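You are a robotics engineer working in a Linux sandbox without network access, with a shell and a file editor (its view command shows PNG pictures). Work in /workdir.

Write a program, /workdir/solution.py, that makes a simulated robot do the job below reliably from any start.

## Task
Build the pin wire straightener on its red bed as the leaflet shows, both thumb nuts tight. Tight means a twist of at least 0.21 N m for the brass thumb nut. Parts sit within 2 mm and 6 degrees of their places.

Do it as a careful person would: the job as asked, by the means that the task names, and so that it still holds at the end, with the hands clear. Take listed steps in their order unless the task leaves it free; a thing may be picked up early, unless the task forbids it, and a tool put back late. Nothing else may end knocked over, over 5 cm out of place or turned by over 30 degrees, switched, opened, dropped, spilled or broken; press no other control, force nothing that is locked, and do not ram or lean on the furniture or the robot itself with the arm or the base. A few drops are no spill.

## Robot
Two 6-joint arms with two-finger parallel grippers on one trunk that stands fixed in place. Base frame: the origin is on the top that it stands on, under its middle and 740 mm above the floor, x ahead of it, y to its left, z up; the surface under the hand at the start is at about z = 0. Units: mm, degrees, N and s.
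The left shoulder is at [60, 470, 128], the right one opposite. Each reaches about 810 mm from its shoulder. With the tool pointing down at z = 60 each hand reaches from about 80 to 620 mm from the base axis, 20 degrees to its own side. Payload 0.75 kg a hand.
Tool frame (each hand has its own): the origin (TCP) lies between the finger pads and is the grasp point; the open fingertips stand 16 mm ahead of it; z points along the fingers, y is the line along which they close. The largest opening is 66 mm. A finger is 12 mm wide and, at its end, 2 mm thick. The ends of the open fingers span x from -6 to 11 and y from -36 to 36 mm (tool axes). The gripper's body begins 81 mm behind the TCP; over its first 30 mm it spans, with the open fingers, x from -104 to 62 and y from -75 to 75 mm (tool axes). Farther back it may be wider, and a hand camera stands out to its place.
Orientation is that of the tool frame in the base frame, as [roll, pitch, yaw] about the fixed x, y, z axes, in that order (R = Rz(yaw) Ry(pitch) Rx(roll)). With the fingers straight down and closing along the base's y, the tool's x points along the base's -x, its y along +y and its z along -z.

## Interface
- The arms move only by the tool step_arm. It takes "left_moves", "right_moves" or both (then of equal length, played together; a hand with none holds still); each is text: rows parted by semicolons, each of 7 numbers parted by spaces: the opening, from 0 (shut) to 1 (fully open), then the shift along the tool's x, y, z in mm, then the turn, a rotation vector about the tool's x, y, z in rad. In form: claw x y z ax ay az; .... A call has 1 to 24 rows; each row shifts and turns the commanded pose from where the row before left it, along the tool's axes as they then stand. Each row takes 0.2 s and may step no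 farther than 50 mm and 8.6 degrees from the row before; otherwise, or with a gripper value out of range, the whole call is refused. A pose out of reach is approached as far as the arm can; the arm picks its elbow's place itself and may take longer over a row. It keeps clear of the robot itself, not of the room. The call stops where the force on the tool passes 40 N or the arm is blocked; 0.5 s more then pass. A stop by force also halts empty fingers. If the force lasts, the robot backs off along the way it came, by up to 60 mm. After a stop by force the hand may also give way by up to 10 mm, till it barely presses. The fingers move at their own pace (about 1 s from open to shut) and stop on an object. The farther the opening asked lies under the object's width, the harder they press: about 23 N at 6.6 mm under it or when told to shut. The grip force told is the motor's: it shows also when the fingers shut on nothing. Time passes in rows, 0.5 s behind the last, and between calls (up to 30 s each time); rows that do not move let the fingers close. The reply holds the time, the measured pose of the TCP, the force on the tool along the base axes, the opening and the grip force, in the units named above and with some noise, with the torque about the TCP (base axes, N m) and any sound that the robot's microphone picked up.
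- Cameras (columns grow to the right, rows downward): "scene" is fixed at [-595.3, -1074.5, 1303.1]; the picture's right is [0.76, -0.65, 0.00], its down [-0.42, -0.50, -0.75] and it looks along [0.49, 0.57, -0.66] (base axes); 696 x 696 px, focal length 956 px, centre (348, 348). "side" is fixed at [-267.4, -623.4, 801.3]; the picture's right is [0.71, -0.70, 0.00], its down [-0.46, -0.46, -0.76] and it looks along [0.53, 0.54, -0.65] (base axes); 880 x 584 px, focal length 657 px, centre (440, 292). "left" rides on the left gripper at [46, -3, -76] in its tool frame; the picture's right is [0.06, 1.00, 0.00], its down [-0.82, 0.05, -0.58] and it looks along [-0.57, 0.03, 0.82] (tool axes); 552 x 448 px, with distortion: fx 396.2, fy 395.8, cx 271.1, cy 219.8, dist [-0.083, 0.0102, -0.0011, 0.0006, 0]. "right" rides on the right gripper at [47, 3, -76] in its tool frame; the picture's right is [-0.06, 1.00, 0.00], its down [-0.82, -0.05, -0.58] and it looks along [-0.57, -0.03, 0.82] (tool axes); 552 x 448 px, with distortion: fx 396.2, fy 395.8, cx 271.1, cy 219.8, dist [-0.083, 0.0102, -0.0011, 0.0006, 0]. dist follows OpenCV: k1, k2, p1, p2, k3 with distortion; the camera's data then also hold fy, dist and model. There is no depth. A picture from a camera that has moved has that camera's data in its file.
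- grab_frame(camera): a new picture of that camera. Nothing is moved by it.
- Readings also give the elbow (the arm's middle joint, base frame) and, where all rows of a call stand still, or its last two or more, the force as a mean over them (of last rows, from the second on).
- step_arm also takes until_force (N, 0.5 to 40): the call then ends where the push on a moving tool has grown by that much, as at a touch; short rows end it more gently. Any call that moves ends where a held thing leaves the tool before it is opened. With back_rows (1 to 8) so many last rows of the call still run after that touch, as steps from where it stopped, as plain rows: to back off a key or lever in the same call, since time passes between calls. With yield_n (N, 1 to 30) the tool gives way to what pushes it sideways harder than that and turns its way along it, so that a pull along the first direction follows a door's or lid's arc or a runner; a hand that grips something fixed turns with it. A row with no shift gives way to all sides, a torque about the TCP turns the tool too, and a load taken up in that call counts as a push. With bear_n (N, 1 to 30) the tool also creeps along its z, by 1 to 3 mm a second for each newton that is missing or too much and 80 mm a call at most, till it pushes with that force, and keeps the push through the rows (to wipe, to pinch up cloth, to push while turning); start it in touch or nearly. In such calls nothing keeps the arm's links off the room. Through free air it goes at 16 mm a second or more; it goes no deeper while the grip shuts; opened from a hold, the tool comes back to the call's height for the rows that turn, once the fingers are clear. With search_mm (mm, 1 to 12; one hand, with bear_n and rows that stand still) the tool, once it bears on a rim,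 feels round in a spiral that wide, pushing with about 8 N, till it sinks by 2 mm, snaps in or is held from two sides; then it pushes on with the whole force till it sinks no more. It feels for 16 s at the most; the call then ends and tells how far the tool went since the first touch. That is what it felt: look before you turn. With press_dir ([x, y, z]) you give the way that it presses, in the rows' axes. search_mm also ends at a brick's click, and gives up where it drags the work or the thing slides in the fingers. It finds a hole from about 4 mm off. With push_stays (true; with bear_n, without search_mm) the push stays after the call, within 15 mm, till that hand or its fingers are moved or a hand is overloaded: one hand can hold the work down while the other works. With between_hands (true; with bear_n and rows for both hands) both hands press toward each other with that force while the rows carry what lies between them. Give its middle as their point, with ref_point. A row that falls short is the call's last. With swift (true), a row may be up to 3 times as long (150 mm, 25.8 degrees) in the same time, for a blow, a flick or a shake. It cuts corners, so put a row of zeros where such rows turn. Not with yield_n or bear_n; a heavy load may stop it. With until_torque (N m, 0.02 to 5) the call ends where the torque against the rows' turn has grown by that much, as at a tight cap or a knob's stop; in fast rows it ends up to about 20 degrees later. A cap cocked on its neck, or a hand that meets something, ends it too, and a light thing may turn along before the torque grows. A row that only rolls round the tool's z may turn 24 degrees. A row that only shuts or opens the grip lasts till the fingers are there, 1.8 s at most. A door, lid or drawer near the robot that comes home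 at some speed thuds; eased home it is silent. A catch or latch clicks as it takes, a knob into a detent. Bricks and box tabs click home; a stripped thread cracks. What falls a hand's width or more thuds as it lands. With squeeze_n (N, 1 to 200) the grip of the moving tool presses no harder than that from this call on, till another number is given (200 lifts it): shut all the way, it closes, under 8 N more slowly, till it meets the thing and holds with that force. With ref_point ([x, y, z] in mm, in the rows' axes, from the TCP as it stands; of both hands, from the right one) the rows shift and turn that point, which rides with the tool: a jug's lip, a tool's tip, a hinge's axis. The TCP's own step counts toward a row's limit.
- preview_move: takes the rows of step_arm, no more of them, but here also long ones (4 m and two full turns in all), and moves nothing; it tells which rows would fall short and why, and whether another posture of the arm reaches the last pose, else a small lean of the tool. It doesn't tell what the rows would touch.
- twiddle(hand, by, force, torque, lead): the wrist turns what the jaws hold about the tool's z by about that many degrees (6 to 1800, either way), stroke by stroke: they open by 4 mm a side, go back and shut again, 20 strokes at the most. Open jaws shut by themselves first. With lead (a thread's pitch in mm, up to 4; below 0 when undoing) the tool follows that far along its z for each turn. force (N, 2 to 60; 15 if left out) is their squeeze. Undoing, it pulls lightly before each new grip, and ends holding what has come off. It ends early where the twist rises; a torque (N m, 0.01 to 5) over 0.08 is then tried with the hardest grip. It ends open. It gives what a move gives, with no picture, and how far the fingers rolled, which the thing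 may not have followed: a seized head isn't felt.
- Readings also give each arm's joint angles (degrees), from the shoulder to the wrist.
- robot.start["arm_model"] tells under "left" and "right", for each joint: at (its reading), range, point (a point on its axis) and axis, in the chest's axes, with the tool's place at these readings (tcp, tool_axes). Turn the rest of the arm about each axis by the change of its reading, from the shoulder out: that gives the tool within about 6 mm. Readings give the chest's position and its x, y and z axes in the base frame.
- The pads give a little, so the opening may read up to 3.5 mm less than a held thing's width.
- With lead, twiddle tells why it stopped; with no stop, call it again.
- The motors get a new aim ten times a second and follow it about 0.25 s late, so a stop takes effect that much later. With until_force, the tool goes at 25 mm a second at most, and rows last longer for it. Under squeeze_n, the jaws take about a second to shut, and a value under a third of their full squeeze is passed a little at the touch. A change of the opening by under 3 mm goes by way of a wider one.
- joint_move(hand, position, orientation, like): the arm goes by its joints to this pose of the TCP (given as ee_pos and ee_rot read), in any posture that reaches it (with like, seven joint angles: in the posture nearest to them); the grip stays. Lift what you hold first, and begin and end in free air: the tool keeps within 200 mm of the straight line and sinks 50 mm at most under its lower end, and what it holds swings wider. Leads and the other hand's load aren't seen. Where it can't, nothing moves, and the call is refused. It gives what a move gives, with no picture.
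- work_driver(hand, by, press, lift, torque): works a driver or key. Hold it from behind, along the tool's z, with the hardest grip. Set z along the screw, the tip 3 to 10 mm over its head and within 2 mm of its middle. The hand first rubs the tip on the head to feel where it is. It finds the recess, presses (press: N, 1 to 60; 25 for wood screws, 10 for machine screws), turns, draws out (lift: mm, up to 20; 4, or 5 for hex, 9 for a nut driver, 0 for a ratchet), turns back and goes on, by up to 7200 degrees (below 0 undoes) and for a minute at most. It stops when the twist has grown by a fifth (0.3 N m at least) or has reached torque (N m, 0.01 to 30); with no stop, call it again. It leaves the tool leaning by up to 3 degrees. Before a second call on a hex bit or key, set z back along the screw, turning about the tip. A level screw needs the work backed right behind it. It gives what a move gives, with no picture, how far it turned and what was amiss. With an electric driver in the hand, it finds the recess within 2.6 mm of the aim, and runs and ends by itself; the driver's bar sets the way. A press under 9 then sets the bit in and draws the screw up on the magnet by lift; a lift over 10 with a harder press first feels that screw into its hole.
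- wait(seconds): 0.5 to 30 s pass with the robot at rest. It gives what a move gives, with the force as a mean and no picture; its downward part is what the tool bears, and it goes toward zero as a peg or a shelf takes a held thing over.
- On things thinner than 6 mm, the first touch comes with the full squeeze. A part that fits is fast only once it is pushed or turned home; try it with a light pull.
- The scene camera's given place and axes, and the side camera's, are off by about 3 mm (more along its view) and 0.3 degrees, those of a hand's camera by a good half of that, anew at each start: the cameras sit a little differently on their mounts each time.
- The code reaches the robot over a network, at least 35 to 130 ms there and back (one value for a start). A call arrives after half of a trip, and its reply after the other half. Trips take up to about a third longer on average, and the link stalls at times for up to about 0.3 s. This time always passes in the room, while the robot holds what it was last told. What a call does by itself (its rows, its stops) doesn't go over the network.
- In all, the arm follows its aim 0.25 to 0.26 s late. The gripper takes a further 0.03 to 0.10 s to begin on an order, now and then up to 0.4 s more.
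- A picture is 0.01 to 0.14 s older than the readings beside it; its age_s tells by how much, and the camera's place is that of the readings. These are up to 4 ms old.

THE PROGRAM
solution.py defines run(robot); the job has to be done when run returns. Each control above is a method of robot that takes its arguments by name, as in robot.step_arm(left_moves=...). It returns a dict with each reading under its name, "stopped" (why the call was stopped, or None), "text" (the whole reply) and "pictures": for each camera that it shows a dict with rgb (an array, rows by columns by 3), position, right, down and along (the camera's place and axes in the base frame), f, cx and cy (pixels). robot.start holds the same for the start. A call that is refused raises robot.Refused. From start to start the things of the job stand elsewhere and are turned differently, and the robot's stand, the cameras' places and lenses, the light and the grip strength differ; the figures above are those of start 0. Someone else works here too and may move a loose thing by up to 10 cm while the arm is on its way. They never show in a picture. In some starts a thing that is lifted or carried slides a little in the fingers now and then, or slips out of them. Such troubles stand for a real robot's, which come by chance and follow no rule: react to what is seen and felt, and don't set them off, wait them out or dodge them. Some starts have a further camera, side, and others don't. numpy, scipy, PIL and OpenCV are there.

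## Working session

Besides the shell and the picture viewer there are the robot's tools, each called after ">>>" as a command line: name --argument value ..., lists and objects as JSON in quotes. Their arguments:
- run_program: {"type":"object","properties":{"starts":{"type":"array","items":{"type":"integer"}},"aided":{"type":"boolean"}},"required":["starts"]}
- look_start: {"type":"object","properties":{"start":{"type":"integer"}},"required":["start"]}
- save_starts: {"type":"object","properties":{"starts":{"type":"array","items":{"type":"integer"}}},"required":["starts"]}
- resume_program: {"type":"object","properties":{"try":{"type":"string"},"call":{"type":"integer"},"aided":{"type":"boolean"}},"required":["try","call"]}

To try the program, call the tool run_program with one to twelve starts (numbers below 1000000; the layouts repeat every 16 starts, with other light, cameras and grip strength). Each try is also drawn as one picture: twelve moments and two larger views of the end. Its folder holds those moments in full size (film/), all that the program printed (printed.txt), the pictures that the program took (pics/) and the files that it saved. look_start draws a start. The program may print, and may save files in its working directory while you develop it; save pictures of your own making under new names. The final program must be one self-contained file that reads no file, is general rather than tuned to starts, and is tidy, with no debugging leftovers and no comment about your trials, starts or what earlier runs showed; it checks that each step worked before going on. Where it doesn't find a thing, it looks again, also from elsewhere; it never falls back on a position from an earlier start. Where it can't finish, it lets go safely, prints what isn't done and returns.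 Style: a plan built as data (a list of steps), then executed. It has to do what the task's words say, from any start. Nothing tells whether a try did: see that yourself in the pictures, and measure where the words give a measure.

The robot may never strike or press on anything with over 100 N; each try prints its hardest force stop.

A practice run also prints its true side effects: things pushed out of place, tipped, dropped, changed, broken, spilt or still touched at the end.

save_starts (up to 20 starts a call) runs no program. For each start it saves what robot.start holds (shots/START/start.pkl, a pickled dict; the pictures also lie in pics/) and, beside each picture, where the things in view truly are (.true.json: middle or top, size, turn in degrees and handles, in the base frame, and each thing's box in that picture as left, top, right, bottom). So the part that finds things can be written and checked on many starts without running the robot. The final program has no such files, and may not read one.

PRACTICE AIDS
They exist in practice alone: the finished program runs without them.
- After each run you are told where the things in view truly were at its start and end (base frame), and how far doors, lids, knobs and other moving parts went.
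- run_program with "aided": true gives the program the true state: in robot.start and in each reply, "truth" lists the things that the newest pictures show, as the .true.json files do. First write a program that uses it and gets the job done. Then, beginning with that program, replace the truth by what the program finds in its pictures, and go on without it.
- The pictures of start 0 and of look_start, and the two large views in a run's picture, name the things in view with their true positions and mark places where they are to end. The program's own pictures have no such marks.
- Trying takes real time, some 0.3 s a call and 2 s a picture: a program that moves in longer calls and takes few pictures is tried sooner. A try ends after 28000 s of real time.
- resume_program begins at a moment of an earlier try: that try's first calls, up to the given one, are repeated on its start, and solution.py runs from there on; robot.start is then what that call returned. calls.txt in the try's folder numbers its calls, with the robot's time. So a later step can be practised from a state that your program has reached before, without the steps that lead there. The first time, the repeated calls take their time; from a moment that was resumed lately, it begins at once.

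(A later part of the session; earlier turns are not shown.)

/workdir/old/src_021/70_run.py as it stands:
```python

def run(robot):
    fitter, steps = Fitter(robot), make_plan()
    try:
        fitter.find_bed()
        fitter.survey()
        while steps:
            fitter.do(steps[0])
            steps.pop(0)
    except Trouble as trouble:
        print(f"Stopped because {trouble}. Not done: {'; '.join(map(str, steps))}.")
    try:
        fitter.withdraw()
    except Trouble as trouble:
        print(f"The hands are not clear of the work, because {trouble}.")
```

```bash
cd /workdir && cat src/60_build.py
```

```text
# ---------------------------------------------------------------------------------------
# Taking a part and putting it in its place
# ---------------------------------------------------------------------------------------

@dataclass(frozen=True)
class Step:
    """One thing to do to one part on the bed."""
    verb: str
    kind: Kind
    seat: tuple  # the part's place in the bed's frame
    entry: float  # height of its underside where it first meets the hole, axle, stud or thread
    floor: float  # height of its underside at the end

    def __str__(self):
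        return f"{self.verb} the {self.kind.name} at ({self.seat[0]:g}, {self.seat[1]:g}) on the bed"

    @property
    def rise(self):
        """How far above its place the part begins to go down."""
        return self.entry - self.floor + HOVER

    @property
    def caught(self):
        """The height under which the part can only drop into its place."""
        return self.floor + 2.5 if self.kind in (PLATE, NUT) else self.entry - 6


def guide(held, seat, aside=(0, 0)):
    """A function that gives, for each height of a held part's underside, the tool's pose that has it over a seat."""
    return lambda underside: (shift(UP * (underside + held.kind.height - seat[2, 3])) @ seat
                              @ shift([*aside, 0]) @ inverse(held.pose))


ATTEMPTS = 8
TOUCH = 5.0  # N by which the push grows when the tool is held up
FREE_PUSH = 3.0  # the most that it reads in free air
# Where to aim beside the believed place when a part doesn't go in: ahead and sideways of the hand.
ASIDES = [(0, 0), (0, 0), (1.2, 0), (-1.2, 0), (0, 1.2), (0, -1.2), (1.3, 1.3), (-1.3, -1.3), (1.3, -1.3), (-1.3, 1.3)]
WRIST_SWING, NUT_OPENING = 155.0, NUT.width + 16
# The twist to go for, and the least that leaves 0.21 N m after the wrist's friction.
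TIGHT, TIGHT_ENOUGH = 0.36, 0.29


class Fitter(Scout):
    """Carries out the steps."""

    def __init__(self, robot):
        super().__init__(robot)
        self.shunned = []  # tool poses from which the present step has gone wrong
        self.trail = []  # places where its part has been

    def goal(self, step, underside=None):
        """The pose of a step's part with its underside at a height; by default, in its place."""
        underside = step.floor if underside is None else underside
        return self.bench.bed @ shift([*step.seat, underside + step.kind.height])

    # Fine moves.  `tool_at` gives the tool's pose for each height of a point on it.

    def centre(self, arm, tool_at, point, height, tolerance, tries, limit):
        """Steer a point of the tool over its place while it sinks to a height, unless it is held up."""
        for _ in range(tries):
            now = apply(arm.pose, point)
            miss = norm((apply(tool_at(now[2]), point) - now)[:2])
            LOG("   centre", miss, now[2] - height, arm.push)
            if (miss < tolerance and abs(now[2] - height) < 2) or arm.push > limit:
                break
            lower = max(height - 0.5, now[2] - 2 - (now[2] - height) / 3)
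            if arm.steer(tool_at(height if now[2] < height - 1.5 else lower))["stopped"]:
                break

    def sink(self, arm, tool_at, point, height, stride, limit):
        """Lower a point of the tool step by step, until it is at a height or is held up; gives where it ends."""
        now, owed = apply(arm.pose, point)[2], 0.0
        while now > height + 0.7 and arm.push < limit and owed < 20 and not arm.reply["stopped"]:
            wanted = max(now - min(stride, 1.5 + (now - height) / 3), height - 1)
            arm.steer(tool_at(wanted))
            now = apply(arm.pose, point)[2]
            owed = max(0.0, owed + now - wanted)
            LOG("   sink", apply(arm.pose, point) - apply(tool_at(height), point), arm.reply[arm.hand + "_contact_force"])
        return now

    # Taking

    def sight(self, part, view):
        """Correct a part's place from a close view; gives whether it is there."""
        if part.lying:
            to_middle = shift(-UP * part.kind.barrel / 2)
            middles = part.pose @ to_middle @ shift(np.mgrid[0:1, -12:13:1.5, -6:7:3].reshape(3, -1).T)
            middle, support = fit_silhouette([view], part.kind, middles, [0, 1.5, 1.5, 3, 0])
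            pose = middle @ inverse(to_middle)
        elif part.kind is AXLE:
            top = find_axle_top(view, part.place, 8)
            pose, support = (part.pose, 0) if top is None else (shift(top - part.place) @ part.pose, 1)
        else:
            self.note_rings(view, part.place, 110)
            kinds = (NUT, UPTURNED_NUT) if part.kind.name == NUT.name else (part.kind,)
            fits = [(*find_face(view, kind, part.pose, 14), kind) for kind in kinds]
            pose, support, part.kind = max(fits, key=lambda fit: fit[1])
        LOG("  sight", part.kind.name, part.place, pose[:3, 3], support)
        if support > 0.55:
            part.pose = pose
        return support > 0.55

    def take(self, part, stance):
        arm, kind, opening = stance.arm, part.kind, pick_opening(part, stance.held)
        self.trail.append(part.place)
        arm.opening = opening
        self.travel(arm, stance.tool(part.pose) @ shift(-UP * LOOK_BACK))
        view = arm.look()
        found = self.sight(part, view)
        keep_view("look_" + kind.name, view, part=part.pose)
        grasp = stance.tool(part.pose)
        depth = apply(grasp, TIP)[2]
        self.shunned.append(grasp)
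        if not found:
            self.bench.parts.remove(part)
            raise Trouble(f"the {kind.name} is not where it was")
        if part.kind is not kind:
            raise Trouble(f"what was taken for a {kind.name} lies otherwise or is something else")
        beside = [solid for solid in self.bench.solids(without=part) if solid.top > depth]
        if (not arm.reaches(grasp, -3)
                or clearance(arm, arm.joints_for(grasp)[None], hand_points(opening), beside, 1) < -SLACK - 1.5):
            raise Trouble(f"there is no room to take the {kind.name} that way")

        def tool_at(height):
            return grasp @ shift(UP * (height - depth) / grasp[2, 2])

        above = part.place[2] + (12 if part.tumbled else 4)
        arm.move(tool_at(above + 14), 12)
        self.centre(arm, tool_at, TIP, above, 1.5, 7, min(arm.push, FREE_PUSH) + TOUCH)
        down = self.sink(arm, tool_at, TIP, depth, 6, min(arm.push, FREE_PUSH) + TOUCH) < depth + 3
        arm.ease(4)
        if down:
            arm.set_opening(0)
            arm.rest(2)
        LOG("  grip", down, arm.width, arm.reply[arm.hand + "_finger_force"], (inverse(grasp) @ arm.pose)[:3, 3])
        held = self.find_grip(arm, part, stance) if abs(arm.width - span(kind, stance.held) + 1) < 3.5 else None
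        if held is None or norm((held - stance.held)[:2, 3]) > 6:
            keep_view("miss_" + kind.name, arm.look(), part=part.pose)
            arm.set_opening(opening)
            arm.retreat(grasp @ shift(-UP * LOOK_BACK))
            raise Trouble(f"the fingers did not close well on the {kind.name}")
        self.bench.parts.remove(part)
        self.shunned.pop()
        arm.held = Part(kind, held)
        if not self.on_studs(arm):
            arm.lift(LIFT)
        self.check_held(arm)

    def find_grip(self, arm, part, stance):
        """The pose in the tool's frame of a part just gripped.  The fingers have centred and squared it."""
        view, held = arm.look(), inverse(arm.pose) @ part.pose @ turn("z", stance.spin)
        if span(part.kind, held) > part.kind.width:
            return shift((held - stance.held)[:3, 3] * [0, 0, 1]) @ stance.held
        attitude = turn("y", np.degrees(np.arctan2(-held[0, 2], -held[2, 2])) - 180)
        held = shift(held[:3, 3] * [1, 0, 1]) @ attitude @ turn("z", 90 * round(yaw_of(inverse(attitude) @ held) / 90))
        if part.kind is not AXLE:
            seen, support = find_face(view, part.kind, view.tool @ held, 10)
            LOG("  in hand", (inverse(held) @ inverse(view.tool) @ seen)[:3, 3], support)
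            if support > 0.55:
                held = inverse(view.tool) @ seen
        keep_view("shut_" + part.kind.name, view, held=held)
        return held

    def still_holds(self, arm):
        """Whether the held part is still in the fingers.  If not they are opened, to let go of anything else."""
        part, here = arm.held, arm.pose[:3, 3]
        self.trail += list(np.linspace(self.trail[-1] if self.trail else here, here, 4))
        if arm.width < span(part.kind, part.pose) - 5:
            arm.held = None
            arm.set_opening(release_opening(part.kind, part.pose))
            LOG("  SLIP", part.kind.name, here)
        return arm.held is not None

    def check_held(self, arm):
        name = arm.held.kind.name
        if not self.still_holds(arm):
            raise Trouble(f"the {name} slipped out of the fingers")

    def fetch(self, step):
        """Take a part for a step, the nearest if it can be, by way of the table if need be; gives the arm."""
        kind, goal = step.kind, self.goal(step)[:3, 3]
        if self.missing([kind]):
            self.spots.clear()
            self.search([NUT, UPTURNED_NUT] if kind is NUT else [kind], 12, trail=self.trail)
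        for part in self.bench.loose(UPTURNED_NUT) if kind is NUT else []:
            self.turn_over(part)
        parts = sorted(self.bench.loose(kind), key=lambda part: (not part.tumbled, norm(part.place - goal)))
        for part in parts:
            cost, stances, spot = self.plan_fetch(part, step)
            if part.lying and kind is not NUT:
                part.swap_ends()
                other = self.plan_fetch(part, step)
                if other[0] < cost:
                    cost, stances, spot = other
                else:
                    part.swap_ends()
            LOG("STEP", step, part.place, cost, stances and (stances[0].arm.hand, int(np.degrees(np.arctan2(-stances[0].held[0, 2], -stances[0].held[2, 2]))), int(stances[0].spin), int(stances[1].spin)), None if spot is None else spot[:3, 3])
            if stances:
                self.take(part, stances[0])
                if spot is None:
                    return stances[0].arm
                self.set_down(stances[1], spot)
                return self.fetch(step)
        self.bench.parts = [part for part in self.bench.parts if part not in parts]
        raise Trouble(f"no hand can bring a {kind.name} to its place" if parts else f"no {kind.name} is to be seen")

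    def plan_fetch(self, part, step):
        """The cheapest start for a part: the cost, the stances, and the spot where it is first set down, if any."""
        goal, kind = self.goal(step), part.kind
        best, tried = (np.inf, None, None), 0
        if kind is AXLE or not part.tumbled:
            stances, cost = plan_transfer(self.arms, self.bench, part, goal, step.rise, self.shunned)
            best = cost, stances, None
        if best[0] < 70 or (kind is AXLE and not part.tumbled):
            return best
        for spot in free_spots(self.bench, kind, (goal[:3, 3] + part.place) / 2, lying=kind is AXLE)[:40]:
            onward = plan_transfer(self.arms, self.bench, Part(kind, spot), goal, step.rise)[1]
            if onward < 45:
                stances, cost = plan_transfer(self.arms, self.bench, part, spot, LIFT, self.shunned)
                if cost + onward < best[0]:
                    best = cost + onward, stances, spot
                tried += 1
                if tried >= (12 if best[2] is None else 4):
                    break
        return best

    def turn_over(self, part):
        """Set an upturned nut on its rim, take it anew from the side of its head, and set it on its collar."""
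        stance, place, yaw = plan_turn(self.arms, self.bench, part, self.shunned)
        LOG("TURN", part.place, stance.arm.hand, stance.cost, place, yaw)
        arm, pad = stance.arm, TIP - UP * 5.5
        self.take(part, stance)
        head = apply(arm.held.pose, -UP * (NUT.height - HEAD_HEIGHT / 2))
        self.lay(arm, tool_pose(place, yaw, SWING[-1], head) @ arm.held.pose)
        nut, place = Part(NUT, arm.pose @ arm.held.pose), at_height(apply(arm.pose, head), place[2])
        nut.swap_ends()
        self.let_go(arm, 0)
        # The open fingers stay on both sides of the rim, so that it can't roll away.
        arm.follow(arm.joints_for(tool_pose(place + UP * 3, yaw, SWING[::-1], pad)), 10)
        self.centre(arm, lambda z: tool_pose(at_height(place, z), yaw, SWING[0], pad), pad, place[2], 1.5, 6,
                    arm.push + TOUCH)
        arm.set_opening(0)
        arm.rest(2)
        arm.held = Part(NUT, inverse(arm.pose) @ nut.pose)
        keep_view("rim", arm.look(), held=arm.held.pose)
        arm.lift(LIFT)
        self.check_held(arm)
        self.clear_hands()

    # Putting

    def measure_grip(self, arm):
        """See how a ring or the plate now sits in the fingers."""
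        part, view = arm.held, arm.look()
        believed = view.tool @ part.pose
        seen, support = find_face(view, part.kind, believed, 10)
        change = inverse(believed) @ seen
        LOG("  hover", change[:3, 3], np.degrees(Rotation.from_matrix(change[:3, :3]).as_rotvec()), support)
        keep_view("hover_" + part.kind.name, view, held=part.pose, bed=self.bench.bed)
        if support > 0.55:
            part.pose = part.pose @ change

    def measure_foot(self, arm, tool_at, step, limit):
        """See where a held axle's foot is, by holding it in front of the dark hole."""
        part, hole, height = arm.held, self.goal(step, step.entry - AXLE.height)[:3, 3], 14
        camera = apply(tool_at(step.entry + height), arm.mount[:3, 3]) - hole
        for ahead in (0, 3.5, -3.5, 7, -7):
            share = (height + 1.5) / (camera[2] - height) - (4.9 + ahead) / norm(camera[:2])
            aside = shift(at_height(camera * share, 0))
            self.centre(arm, lambda z: aside @ tool_at(z), part.foot, step.entry + height, 1.5, 5, limit)
            view = arm.look()
            keep_view("hover_axle", view, held=part.pose, bed=self.bench.bed)
            seen = find_axle_foot(view, apply(view.tool, part.foot), hole)
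            if seen is not None:
                part.pose = shift((apply(inverse(view.tool), seen) - part.foot) * [1, 0, 1]) @ part.pose
                return

    def lower_part(self, arm, step, seat):
        """Lower an axle or a ring into its place, aiming anew where it is held up; gives whether it went in."""
        part, limit = arm.held, arm.push + TOUCH
        for aside in ASIDES:
            self.check_held(arm)
            unmeasured = part.pose
            if part.kind is AXLE:
                self.measure_foot(arm, guide(part, seat), step, limit)
            else:
                self.measure_grip(arm)
            tool_at = guide(part, seat, aside)
            self.centre(arm, tool_at, part.foot, step.entry + 3, 0.6, 12, limit)
            height = self.sink(arm, tool_at, part.foot, step.entry - 4.5, 2, limit)
            if height < step.entry - 3:
                height = self.sink(arm, tool_at, part.foot, step.floor, 5, limit)
                if height > step.floor + 2:
                    height = self.sink(arm, tool_at, part.foot, step.floor, 2, limit + TOUCH)
            self.check_held(arm)
            if height < step.caught:
                return True
            LOG("  STALL", height - step.entry)
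            keep_view("stall_" + part.kind.name, arm.look(), held=part.pose, bed=self.bench.bed)
            if height > step.entry + 1.8:
                # Touching early means that the part has slid down in the fingers, which looked like a shift.
                part.pose = unmeasured @ shift(UP * (step.entry - height))
            arm.ease()
            arm.retreat(tool_at(step.entry + 16))
        return False

    def on_studs(self, arm):
        """Whether an arm holds the plate where a stud may be through it."""
        offset = apply(inverse(self.bench.bed) @ arm.pose, arm.held.foot)
        return arm.held.kind is PLATE and norm(offset[:2]) < 8 and offset[2] < STUD_TOP + 3

    def lower_plate(self, arm, step, seat):
        """Work the plate down over the studs and then the axles; gives whether it went on.

        Drawn back it would hook on a stud, so where it is held up it is only levelled and shifted a little.
        """
        part, free, asides, held_up = arm.held, min(arm.push, 0), itertools.cycle(ASIDES), True
        for _ in range(2 * len(ASIDES)):
            self.check_held(arm)
            self.measure_grip(arm)
            ends = apply(arm.pose @ part.pose, at_height(STUDS, -PLATE.height))[:, 2]
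            top, tool_at = min(ends.max(), step.entry + 1), guide(part, seat)
            LOG("  ends", ends)
            if held_up or np.ptp(ends) > 4:
                tool_at = guide(part, seat, next(asides))
                self.centre(arm, tool_at, part.foot, top + 2, 0.6, 12 if top > step.entry else 4, free + TOUCH)
            stage = step.entry - 6 if top > step.entry - 2.5 else step.floor
            height = self.sink(arm, tool_at, part.foot, stage, 2 if stage > step.floor else 4, free + 2.5 * TOUCH)
            if height < step.caught + 2:
                self.check_held(arm)
                return True
            held_up = height > stage + 2 or top < step.entry + 1 and stage > step.floor
            if held_up:
                LOG("  STALL", height - step.entry)
                arm.ease(free + 2)
        return False

    def insert(self, arm, step):
        """Bring the held part over its place and lower it as far as it goes."""
        kind, goal = step.kind, self.goal(step)
        stance = best_stance(arm, arm.held.pose, Part(kind, goal), self.bench.solids(), step.rise, self.shunned)
        if not np.isfinite(stance.cost):
            raise Trouble(f"the {kind.name} can't be put in its place as it is held")
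        seat = goal @ turn("z", stance.spin)
        if not self.on_studs(arm):
            self.travel(arm, guide(arm.held, seat)(step.entry + HOVER))
        if not (self.lower_plate if kind is PLATE else self.lower_part)(arm, step, seat):
            self.shunned.append(arm.pose)
            raise Trouble(f"the {kind.name} does not go into its place")

    def let_go(self, arm, rise):
        part, arm.held = arm.held, None
        arm.ease()
        arm.set_opening(release_opening(part.kind, part.pose))
        if rise:
            arm.lift(rise)

    def lay(self, arm, pose):
        """Lower the held part until it rests on the table at a pose."""
        part, level = arm.held, pose[2, 3]

        def tool_at(height):
            return shift(UP * (height - level)) @ pose @ inverse(part.pose)

        self.travel(arm, tool_at(level + LIFT))
        self.check_held(arm)
        limit = arm.push + TOUCH
        self.sink(arm, tool_at, part.place, level + 6, 8, limit)
        self.sink(arm, tool_at, part.place, level - 8, 2.5, limit)
        self.check_held(arm)

    def set_down(self, stance, spot):
        self.lay(stance.arm, spot @ turn("z", stance.spin))
        self.bench.parts.append(Part(stance.arm.held.kind, spot))
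        self.let_go(stance.arm, LIFT)

    def clear_hands(self):
        """Set whatever a hand still holds down on the table.  A plate that is on the studs stays there."""
        for arm in self.arms:
            if arm.held and self.on_studs(arm):
                self.let_go(arm, LIFT)
            if arm.held and self.still_holds(arm):
                kind, solids = arm.held.kind, self.bench.solids()
                spots = free_spots(self.bench, kind, arm.pose[:3, 3], lying=span(kind, arm.held.pose) > kind.width)[:12]
                stances = [best_stance(arm, arm.held.pose, Part(kind, spot), solids, LIFT) for spot in spots]
                if not any(np.isfinite(stance.cost) for stance in stances):
                    raise Trouble(f"there is no room to set the {kind.name} down")
                self.set_down(*min(zip(stances, spots), key=lambda option: option[0].cost))

    def shows_in_place(self, view, step):
        goal = self.goal(step)
        if step.kind is AXLE:
            top = find_axle_top(view, goal[:3, 3], 5)
            LOG("  check", None if top is None else top - goal[:3, 3])
            return top is not None and norm(top - goal[:3, 3]) < 3
        seen, support = fit_face(view, step.kind, goal)
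        LOG("  check", (seen - goal)[:3, 3], support)
        return support > 0.35 and norm((seen - goal)[:3, 3]) < 2 and has_colour_of(step.kind, view, seen)

    def confirm(self, step):
        """Enter a step's part as built if it shows in its place, from where the nearer hand is or from elsewhere."""
        part = Part(step.kind, self.goal(step), built=True)
        arm = min(self.arms, key=lambda arm: norm(arm.pose[:3, 3] - part.place))
        views = [arm.look()]
        keep_view("done_" + step.kind.name, views[0], part=part.pose, bed=self.bench.bed)
        self.bench.parts.append(part)
        for turned in (25, -25, None):
            if views[-1] and self.shows_in_place(views[-1], step):
                return True
            views.append(turned and self.look_at(arm, part.place, turned, 0, 190))
        self.bench.parts.remove(part)
        if step.kind is PLATE:
            self.note_resting_plate(filter(None, views))
        return False

    def put(self, step):
        # A part that left the fingers over its place may have fallen into it.
        was_there = any(norm((place - self.goal(step)[:3, 3])[:2]) < 40 for place in self.trail)
        if was_there and self.missing([step.kind]) and self.confirm(step):
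            return
        arm = self.fetch(step)
        self.insert(arm, step)
        self.let_go(arm, step.rise + 15)
        if not self.confirm(step):
            raise Trouble(f"the {step.kind.name} does not show in its place")

    # The thumb nuts

    def nut_height(self, view, step, underside):
        """The height of the underside of a nut on its stud, as seen near a guess; the guess if it doesn't show."""
        guess = self.goal(step, underside)
        seen, support = find_face(view, NUT, guess, 8)
        ray, miss = seen[:3, 3] - view.pose[:3, 3], (guess - seen)[:2, 3]
        along = miss @ ray[:2] / (ray[:2] @ ray[:2])
        LOG("  nut", underside + along * ray[2], support, norm(miss - along * ray[:2]))
        return underside + along * ray[2] if support > 0.55 and norm(miss - along * ray[:2]) < 2 else underside

    def twist_home(self, arm):
        """Turn a seated nut on in small steps until the twist is high or the fingers slide; gives the twist reached."""
        twists, most = [0.0, 0.0], 0.0
        while len(twists) < 24 and most < TIGHT and arm.q[5] < JOINT_HIGH[5] - 3:
            arm.roll(2, 1.1)
            twists.append(arm.twist)
            most = max(most, np.mean(twists[-3:]))
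        LOG("   tighten", arm.q[5], np.array(twists[2:]), arm.reply[arm.hand + "_finger_force"])
        return most

    def tighten(self, step):
        """Turn a nut down its stud by strokes of the wrist, looking at its height after each, until it is tight."""
        stud, point, underside = self.goal(step)[:3, 3], UP * FINGER_TIP, step.entry
        arm = min(self.arms, key=lambda arm: norm((stud - arm.shoulder)[:2]) - 100 * self.in_the_way(arm)
                  + 1000 * ~arm.reaches(tool_pose(stud + UP * 60, arm.heading_to(stud)), 20))

        def tool_at(tips):
            return tool_pose(at_height(stud, tips), arm.heading_to(stud) + WRIST_SWING, 0, point)

        arm.opening = NUT_OPENING
        self.travel(arm, tool_at(underside + NUT.height + 20))
        underside, twist = self.nut_height(arm.look(), step, underside), 0.0
        for _ in range(15):
            tips = underside + NUT.height - NUT.grip
            self.centre(arm, tool_at, point, tips, 1.0, 9, arm.push + TOUCH)
            arm.ease()
            arm.set_opening(0)
            arm.rest(2)
            if abs(arm.width - NUT.width + 1) > 3.5:
                arm.set_opening(NUT_OPENING)
                raise Trouble("the fingers did not close on the thumb nut")
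            if underside > step.entry - 1:
                # A light push starts the thread.
                self.sink(arm, tool_at, point, tips - 4, 1.5, arm.push + 3)
            # A fast stroke rebounds from its stop, so a nut that is already tight enough only gets a last slow turn.
            start, last_turn = arm.q[5], twist > TIGHT_ENOUGH
            stopped = last_turn or arm.roll(WRIST_SWING - start, 20, until_torque=0.15)["stopped"]
            LOG("  stroke", start, arm.q[5], bool(stopped), arm.twist, arm.reply[arm.hand + "_contact_force"], arm.width)
            underside = max(step.floor, underside - PITCH * (arm.q[5] - start) / 360)
            twist = self.twist_home(arm) if stopped and underside < step.floor + 2 else 0.0
            arm.set_opening(NUT_OPENING)
            view = arm.look()
            keep_view("stroke", view, part=self.goal(step, underside))
            underside = self.nut_height(view, step, underside)
            if (last_turn or twist > TIGHT) and underside < step.floor + 1.5:
                self.bench.built(NUT)[-1].pose = self.goal(step)
                arm.lift(LIFT)
                return
            arm.roll(-WRIST_SWING - arm.q[5], 22)
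        raise Trouble("the thumb nut does not come tight")

    def do(self, step):
        """Carry out a step; after a mishap, clear the hands and try again."""
        self.shunned, self.trail = [], []
        for _ in range(ATTEMPTS):
            try:
                self.clear_hands()
                return getattr(self, step.verb)(step)
            except MISHAPS as trouble:
                LOG("TROUBLE", trouble if isinstance(trouble, Trouble) else traceback.format_exc())
                checkpoint(self, "trouble")
                mishap = trouble
        raise mishap

    def withdraw(self):
        """Leave the hands empty and clear of the work."""
        for _ in range(3):
            try:
                self.clear_hands()
                return self.park()
            except MISHAPS as trouble:
                mishap = trouble
        raise mishap


def make_plan():
    """The leaflet's steps in its order.  The middle rollers go first, while there is room for the fingers."""
    axle_top = HOLE_FLOOR + AXLE.height
    plan = [Step("put", AXLE, tuple(hole), BED_TOP, HOLE_FLOOR) for hole in HOLES]
    plan += [Step("put", SPACER, tuple(hole), axle_top, BED_TOP) for hole in HOLES]
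    plan += [Step("put", ROLLER, tuple(hole), axle_top, BED_TOP + SPACER.height) for hole in HOLES[[2, 1, 3, 0, 4]]]
    plan += [Step("put", PLATE, (0, 0), STUD_TOP, POST_TOP)]
    for stud in STUDS:
        plan += [Step("put", NUT, tuple(stud), STUD_TOP, THREAD_START),
                 Step("tighten", NUT, tuple(stud), THREAD_START, POST_TOP + PLATE.height)]
    return plan
```

```bash
cd /workdir && cat src/40_bench.py src/70_run.py
```

```text
# ---------------------------------------------------------------------------------------
# What stands on the table, and how far a hand keeps from it
# ---------------------------------------------------------------------------------------

class Solid:
    """A box with rounded upright edges, given by the pose of the middle of its top."""

    def __init__(self, top, size, rounding=0.0):
        self.to_local = inverse(top @ shift([0, 0, -size[2] / 2]))
        self.half, self.rounding = np.array(size) / 2 - [rounding, rounding, 0], rounding
        self.top = top[2, 3] if top[2, 2] > 0.999 else np.inf

    def distance(self, points):
        def beyond(a, b):
            return np.hypot(np.maximum(a, 0), np.maximum(b, 0)) + np.minimum(np.maximum(a, b), 0)

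        x, y, z = np.moveaxis(np.abs(apply(self.to_local, points)) - self.half, -1, 0)
        return beyond(beyond(x, y) - self.rounding, z)


def block(frame, x, y, top, width, length, rounding=0.0):
    """A solid that stands on the table."""
    return Solid(frame @ shift([x, y, top]), [width, length, top + 50], rounding)


def pillar(frame, x, y, top, radius):
    return block(frame, x, y, top, 2 * radius, 2 * radius, radius)


def slope(frame, foot, head, thickness, width):
    """A solid that leans from its foot (x, z) to its head (x, z)."""
    run, rise = np.subtract(head, foot)
    top = frame @ shift([head[0], 0, head[1]]) @ turn("y", np.degrees(np.arctan2(run, rise)))
    return Solid(top, [thickness, width, np.hypot(run, rise)])


def box_points(low, high, counts):
    return np.array(list(itertools.product(*map(np.linspace, low, high, counts))))


HAND_BODY = np.vstack([box_points((-32, -75, -111), (32, 75, -81), (3, 7, 2)),
                       box_points((-110, -25, -140), (-45, 25, -81), (3, 3, 2)),
                       box_points((-25, -40, -225), (25, 40, -140), (2, 3, 3)),
                       box_points((33, -15, -95), (62, 15, -63), (2, 2, 2))])


def hand_points(opening, held=None):
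    """Points on the hand and on what it holds, in the tool's frame."""
    fingers = finger_points(opening, [0, 5, 10, 16, 23, 32, 45, 62, 80], (-5.0, 10.5))
    points = [fingers.reshape(-1, 3), HAND_BODY]
    if held is not None:
        half = np.array([held.kind.width, held.kind.length, 0]) / 2
        points.append(apply(held.pose, box_points(-half - UP * held.kind.height, half, (2, 7, 2))))
    return np.vstack(points)


class Bench:
    """The places of the bed, the leaflet, the rack, the plate's stand and the parts."""

    def __init__(self, shoulders):
        self.shoulders = shoulders
        self.bed = self.leaflet = self.rack = self.stand = None
        self.parts = []

    def loose(self, kind):
        return [part for part in self.parts if part.kind is kind and not part.built]

    def built(self, kind):
        return [part for part in self.parts if part.kind is kind and part.built]

    def in_work_area(self, points, margin=0.0):
        x, y = np.moveaxis(np.asarray(points)[..., :2] - self.bed[:2, 3], -1, 0)
        return (x < WORK_DEPTH - margin) & (y < WORK_LEFT - margin) & (y > WORK_RIGHT + margin)

    def under_leaflet(self, place):
        """Whether a place lies under or behind the leaflet, as its drawings of the parts seem to."""
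        x, y, _ = apply(inverse(self.leaflet), place)
        return x > 8 and abs(y) < LEAFLET_WIDTH / 2

    def on_fixture(self, place):
        """Whether a place lies on the bed, the rack or the plate's stand, or under the leaflet."""
        areas = [(self.bed, 47, 139), (self.rack, 20, 106), (self.stand, 27, 88)]
        return self.under_leaflet(place) or any(np.all(np.abs(apply(inverse(frame), place)[:2]) < half)
                                                for frame, *half in areas if frame is not None)

    def fixtures(self):
        """The solids that stay where they are: the robot's own, the leaflet, the bounds, the bed and the holders."""
        base, bed, width = np.eye(4), self.bed, LEAFLET_WIDTH + 16
        solids = [pillar(base, 0, 0, 58, 51), pillar(base, 0, 0, 95, 40), slope(base, (0, 60), (-160, 600), 44, 60),
                  slope(self.leaflet, (0, 0), (LEAFLET_SETBACK, LEAFLET_HEIGHT), 16, width),
                  slope(self.leaflet, (LEAFLET_DEPTH, 0), (LEAFLET_SETBACK - 20, LEAFLET_HEIGHT - 40), 30, width)]
        for x, y, _ in self.shoulders:
            solids += [pillar(base, x, y, 90, 68), Solid(shift([x, y, 200]), [196, 196, 110], 98)]
        if bed is not None:
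            area = shift(bed[:3, 3])
            solids += [block(area, WORK_DEPTH + 100, 0, 900, 200, 3000),
                       block(area, 0, WORK_LEFT + 100, 900, 3000, 200),
                       block(area, 0, WORK_RIGHT - 200, 105, 400, 400),
                       block(bed, 0, 0, 11, 94, 278), block(bed, 0, 0, BED_TOP, 80, 228)]
            for x, y in STUDS:
                solids += [block(bed, x, y, POST_TOP, 28, 20), pillar(bed, x, y, STUD_TOP, 4)]
        if self.rack is not None:
            solids.append(block(self.rack, 0, 0, RACK_TOP, 40, 212))
        if self.stand is not None:
            solids.append(block(self.stand, 0, 0, 8, 58, 178))
        return solids

    def solids(self, without=None):
        solids = self.fixtures()
        for part in self.parts:
            if part is not without:
                size = [part.kind.width, part.kind.length, part.kind.height]
                solids.append(Solid(part.pose, size, 0.0 if part.kind is PLATE else part.kind.width / 2))
        return solids


def clearance(arm, q, points, solids, cap):
    """For each row of joint angles, how far the arm and the points on its hand keep from the solids, up to `cap`."""
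    elbow, wrist, _ = (frame[:, :3, 3] for frame in arm.frames(q))
    tools = arm.pose_at(q)
    places = np.concatenate([apply(tools, points), np.linspace(elbow, wrist, 5, axis=1)], axis=1).astype(np.float32)
    radii = np.append(np.zeros(len(points)), [62, 50, 45, 45, 45])
    middles = places.mean(axis=1)
    spans = (norm(places - middles[:, None]) + radii).max(axis=1)
    nearest = np.full(len(q), float(cap))
    for solid in solids:
        rows = solid.distance(middles) - spans < nearest
        columns = (places[..., 2].min(axis=0) - radii < solid.top + cap)
        if rows.any() and columns.any():
            gaps = solid.distance(places[rows][:, columns]) - radii[columns]
            nearest[rows] = np.minimum(nearest[rows], gaps.min(axis=1))
    return nearest


# ---------------------------------------------------------------------------------------
# Choosing how to hold a part
# ---------------------------------------------------------------------------------------

LOOK_BACK, LIFT, HOVER = 55.0, 45.0, 22.0
PICK_GAP = 12.0  # how much wider than a part the fingers open
SLACK = 2.5  # how much larger than life the map's solids and the hand's outline may be
TIP = np.array([3.0, 0.0, FINGER_TIP])
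SWING = np.linspace(-40, 50, 10)  # leans that make a quarter turn with the hand clear of the table
HEAVY_REACH = 555.0  # how far out the middle of the hand may be for the shoulder to lift the plate


def span(kind, held):
    """How far a part keeps the fingers apart when it has this pose in the tool's frame."""
    return kind.height if abs(held[1, 2]) > 0.9 else kind.width


def pick_opening(part, held):
    return span(part.kind, held) + (8.0 if part.tumbled and part.kind in RINGS else PICK_GAP)


def release_opening(kind, held):
    return span(kind, held) + (5.0 if kind is ROLLER else PICK_GAP)


def held_pose(part, lean, spin=0.0):
    """Where a part is to sit in the tool's frame: its grip on the middle of the pads."""
    grip = min(part.kind.grip, 0.6 * part.kind.height) if part.tumbled else part.kind.grip
    dip = max(np.sin(np.radians(lean)) * (corner - TIP[0]) for corner in (-2, 10))
    # Slanting fingertips that only came as far as a ring's axis would squeeze it out.
    past = 5 * np.sin(np.radians(lean)) * (part.kind in RINGS)
    return shift(TIP) @ turn("y", lean - 180) @ shift([-past, 0, grip - dip]) @ turn("z", spin)


@dataclass
class Stance:
    """How an arm stands when the part that it holds is at a pose."""
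    arm: Arm
    held: np.ndarray  # the part in the tool's frame
    spin: float  # how far a round part is turned about its axis
    cost: float = 0.0

    def tool(self, pose):
        return pose @ turn("z", self.spin) @ inverse(self.held)


def best_stance(arm, held, part, solids, rise, shunned=()):
    """The cheapest stance in which to leave a part at its pose coming from `rise` above, or with no rise to take it.

    Tool poses like the `shunned` ones cost more.
    """
    spins = np.zeros(1) if part.kind is PLATE else np.arange(0, 360, 7.5)
    tools = Stance(arm, held, spins).tool(part.pose)
    ways = [shift(UP * share * (rise or LIFT)) @ tools for share in (0, 0.5, 1)]
    if not rise:
        ways += [tools @ shift(-UP * LOOK_BACK * share) for share in (0.5, 1)]
    q = arm.joints_for(np.stack(ways, axis=1))
    room = np.minimum(q - JOINT_LOW, JOINT_HIGH - q).min(axis=1)
    costs = np.where(room.min(axis=1) > 0, 0.0, np.inf)
    if part.kind is PLATE:
        reach = norm((apply(tools, -UP * arm.links[2] / 2) - arm.shoulder)[:, :2])
        costs += np.where(reach < HEAVY_REACH, 0.1 * np.maximum(reach - 500, 0), np.inf)
    rows = np.flatnonzero(np.isfinite(costs))
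    if len(rows):
        level = max(apply(tools[rows[0]], TIP)[2], part.place[2] - part.kind.height + 0.5)
        points = hand_points(release_opening(part.kind, held) if rise else pick_opening(part, held))
        gap = clearance(arm, q[rows].reshape(-1, 6), points, [solid for solid in solids if solid.top > level], 12)
        body = apply(tools[rows], HAND_BODY)[..., 2].min(axis=1)
        gap = np.minimum(gap.reshape(len(rows), -1).min(axis=1), np.where(body > 0, body, -np.inf))
        if part.tumbled and not rise:
            lowest = apply(tools[rows], points)[..., 2].min(axis=1)
            gap = np.minimum(gap, 2 + np.minimum(lowest, clearance(arm, q[rows, 0], points, solids, 12)))
        costs[rows] += np.where(gap > -SLACK, 60 / (np.maximum(gap, 0) + 1) - 20 * np.minimum(gap, 0), np.inf)
        costs[rows] += 0.25 * np.maximum(25 - room[rows], 0).sum(axis=1) + 0.015 * np.abs(q[rows, 0, 5])
        # A nearly straight elbow makes fine moves shaky.
        costs[rows] += (0.012 if rise else 0.003) * np.maximum(70 - q[rows, 0, 2], 0) ** 2
        for other in shunned:
            costs[rows] += 25 * np.exp(-(angle_of(inverse(other) @ tools[rows]) / 30) ** 2)
    return Stance(arm, held, spins[costs.argmin()], costs.min())


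def grips_for(part, goal):
    """The poses in the tool's frame that are worth trying for a part, each after its cost, the cheapest first."""
    leans, spins, by_ends = sorted(range(-45, 41, 5), key=abs), [0], []
    if part.kind is PLATE:
        # Leaning more, the fingers hold the plate by their corners alone and it tips.
        leans, spins = (0, 5, -5, 10, -10, 15, 20), (90, -90)
    elif part.lying and goal[2, 2] > 0.9:
        # Taken at a slant, a part on its side is stood up by a quarter turn.
        leans = (-40, -45, -50, 55) if part.kind is AXLE else (-35, -40, 50, 55, 60)
    elif part.lying:
        # Where an axle has rolled against something, only its ends are free.
        leans = -70, 70, -90, 90
        by_ends = [(25, shift(TIP + [aside, -AXLE.height / 2, -3]) @ turn("x", 90)) for aside in (0, 5, -5)]
    return [(0.2 * abs(lean), held_pose(part, lean, spin)) for lean in leans for spin in spins] + by_ends


def plan_transfer(arms, bench, part, goal, rise, shunned=()):
    """The cheapest pair of stances in which one arm takes a part and leaves it at a goal, and its cost."""
    solids, best, least = bench.solids(without=part), None, np.inf
    for cost, held in grips_for(part, goal):
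        if least < cost + 11:
            break
        for arm in arms:
            take = best_stance(arm, held, part, solids, 0, shunned)
            if cost + take.cost + 4 < least:
                leave = best_stance(arm, held, Part(part.kind, goal), solids, rise)
                if cost + take.cost + leave.cost < least:
                    best, least = (take, leave), cost + take.cost + leave.cost
    return best, least


def free_spots(bench, kind, near, lying=False):
    """Poses in which a part could stand or lie on the table with room for a hand, the nearest to a place first."""
    places = at_height(np.mgrid[120:560:20, -600:600:20].reshape(2, -1).T, kind.width / 2 if lying else kind.height)
    places = places[bench.in_work_area(places, 100)]
    places = places[np.argsort(norm(places - near))]
    yaws = [0, 90, 180, 270] if lying else [0, -30, 30] if kind is PLATE else [0]
    spots = (shift(places)[:, None] @ turn("z", yaws) @ turn("y", -90 * lying)).reshape(-1, 4, 4)
    spine = np.linspace([0, -0.5, 0], [0, 0.5, 0], 7) * (kind.length - kind.width) + UP * (4 - kind.height)
    spine = np.vstack([spine, np.zeros(3)])
    solids = bench.solids() + [pillar(np.eye(4), x, y, 90, 145) for x, y, _ in bench.shoulders]
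    room = np.min([solid.distance(apply(spots, spine)) for solid in solids], axis=(0, 2)) - kind.width / 2
    chosen = []
    for spot in spots[room > 30]:
        if all(norm((spot - other)[:3, 3]) > 50 or angle_of(inverse(other) @ spot) > 1 for other in chosen):
            chosen.append(spot)
    return chosen


def plan_turn(arms, bench, part, shunned):
    """The stance in which to take an upturned nut, and a place and a heading with room to swing the hand over it."""
    solids, held = bench.solids(without=part), held_pose(part, SWING[0])
    points = hand_points(release_opening(NUT, held))
    stances = sorted((best_stance(arm, held, part, solids, 0, shunned) for arm in arms), key=lambda stance: stance.cost)
    for stance, spot in itertools.product(stances, free_spots(bench, NUT, part.place)[:30]):
        place, arm = at_height(spot[:3, 3], NUT.width / 2), stance.arm
        for yaw in arm.heading_to(place) + np.array([0, 30, -30, 60, -60, 90, -90]):
            poses = np.vstack([tool_pose(place + UP * rise, yaw, SWING, TIP) for rise in (0, LIFT)])
            if (stance.cost < 90 and arm.reaches(poses, 8).all()
                    and clearance(arm, arm.joints_for(poses), points, solids, 15).min() >= 15):
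                return stance, place, yaw
    raise Trouble("there is no room to turn the thumb nut over")


def run(robot):
    """Find the kit, work through the plan, and leave the hands clear."""
    fitter, steps = Fitter(robot), make_plan()
    try:
        fitter.find_bed()
        fitter.survey()
        while steps:
            fitter.do(steps[0])
            steps.pop(0)
    except MISHAPS as trouble:
        print(f"Stopped because {trouble}. Not done: {'; '.join(map(str, steps))}.")
    try:
        fitter.withdraw()
    except MISHAPS as trouble:
        print(f"The hands are not clear of the work, because {trouble}.")
```

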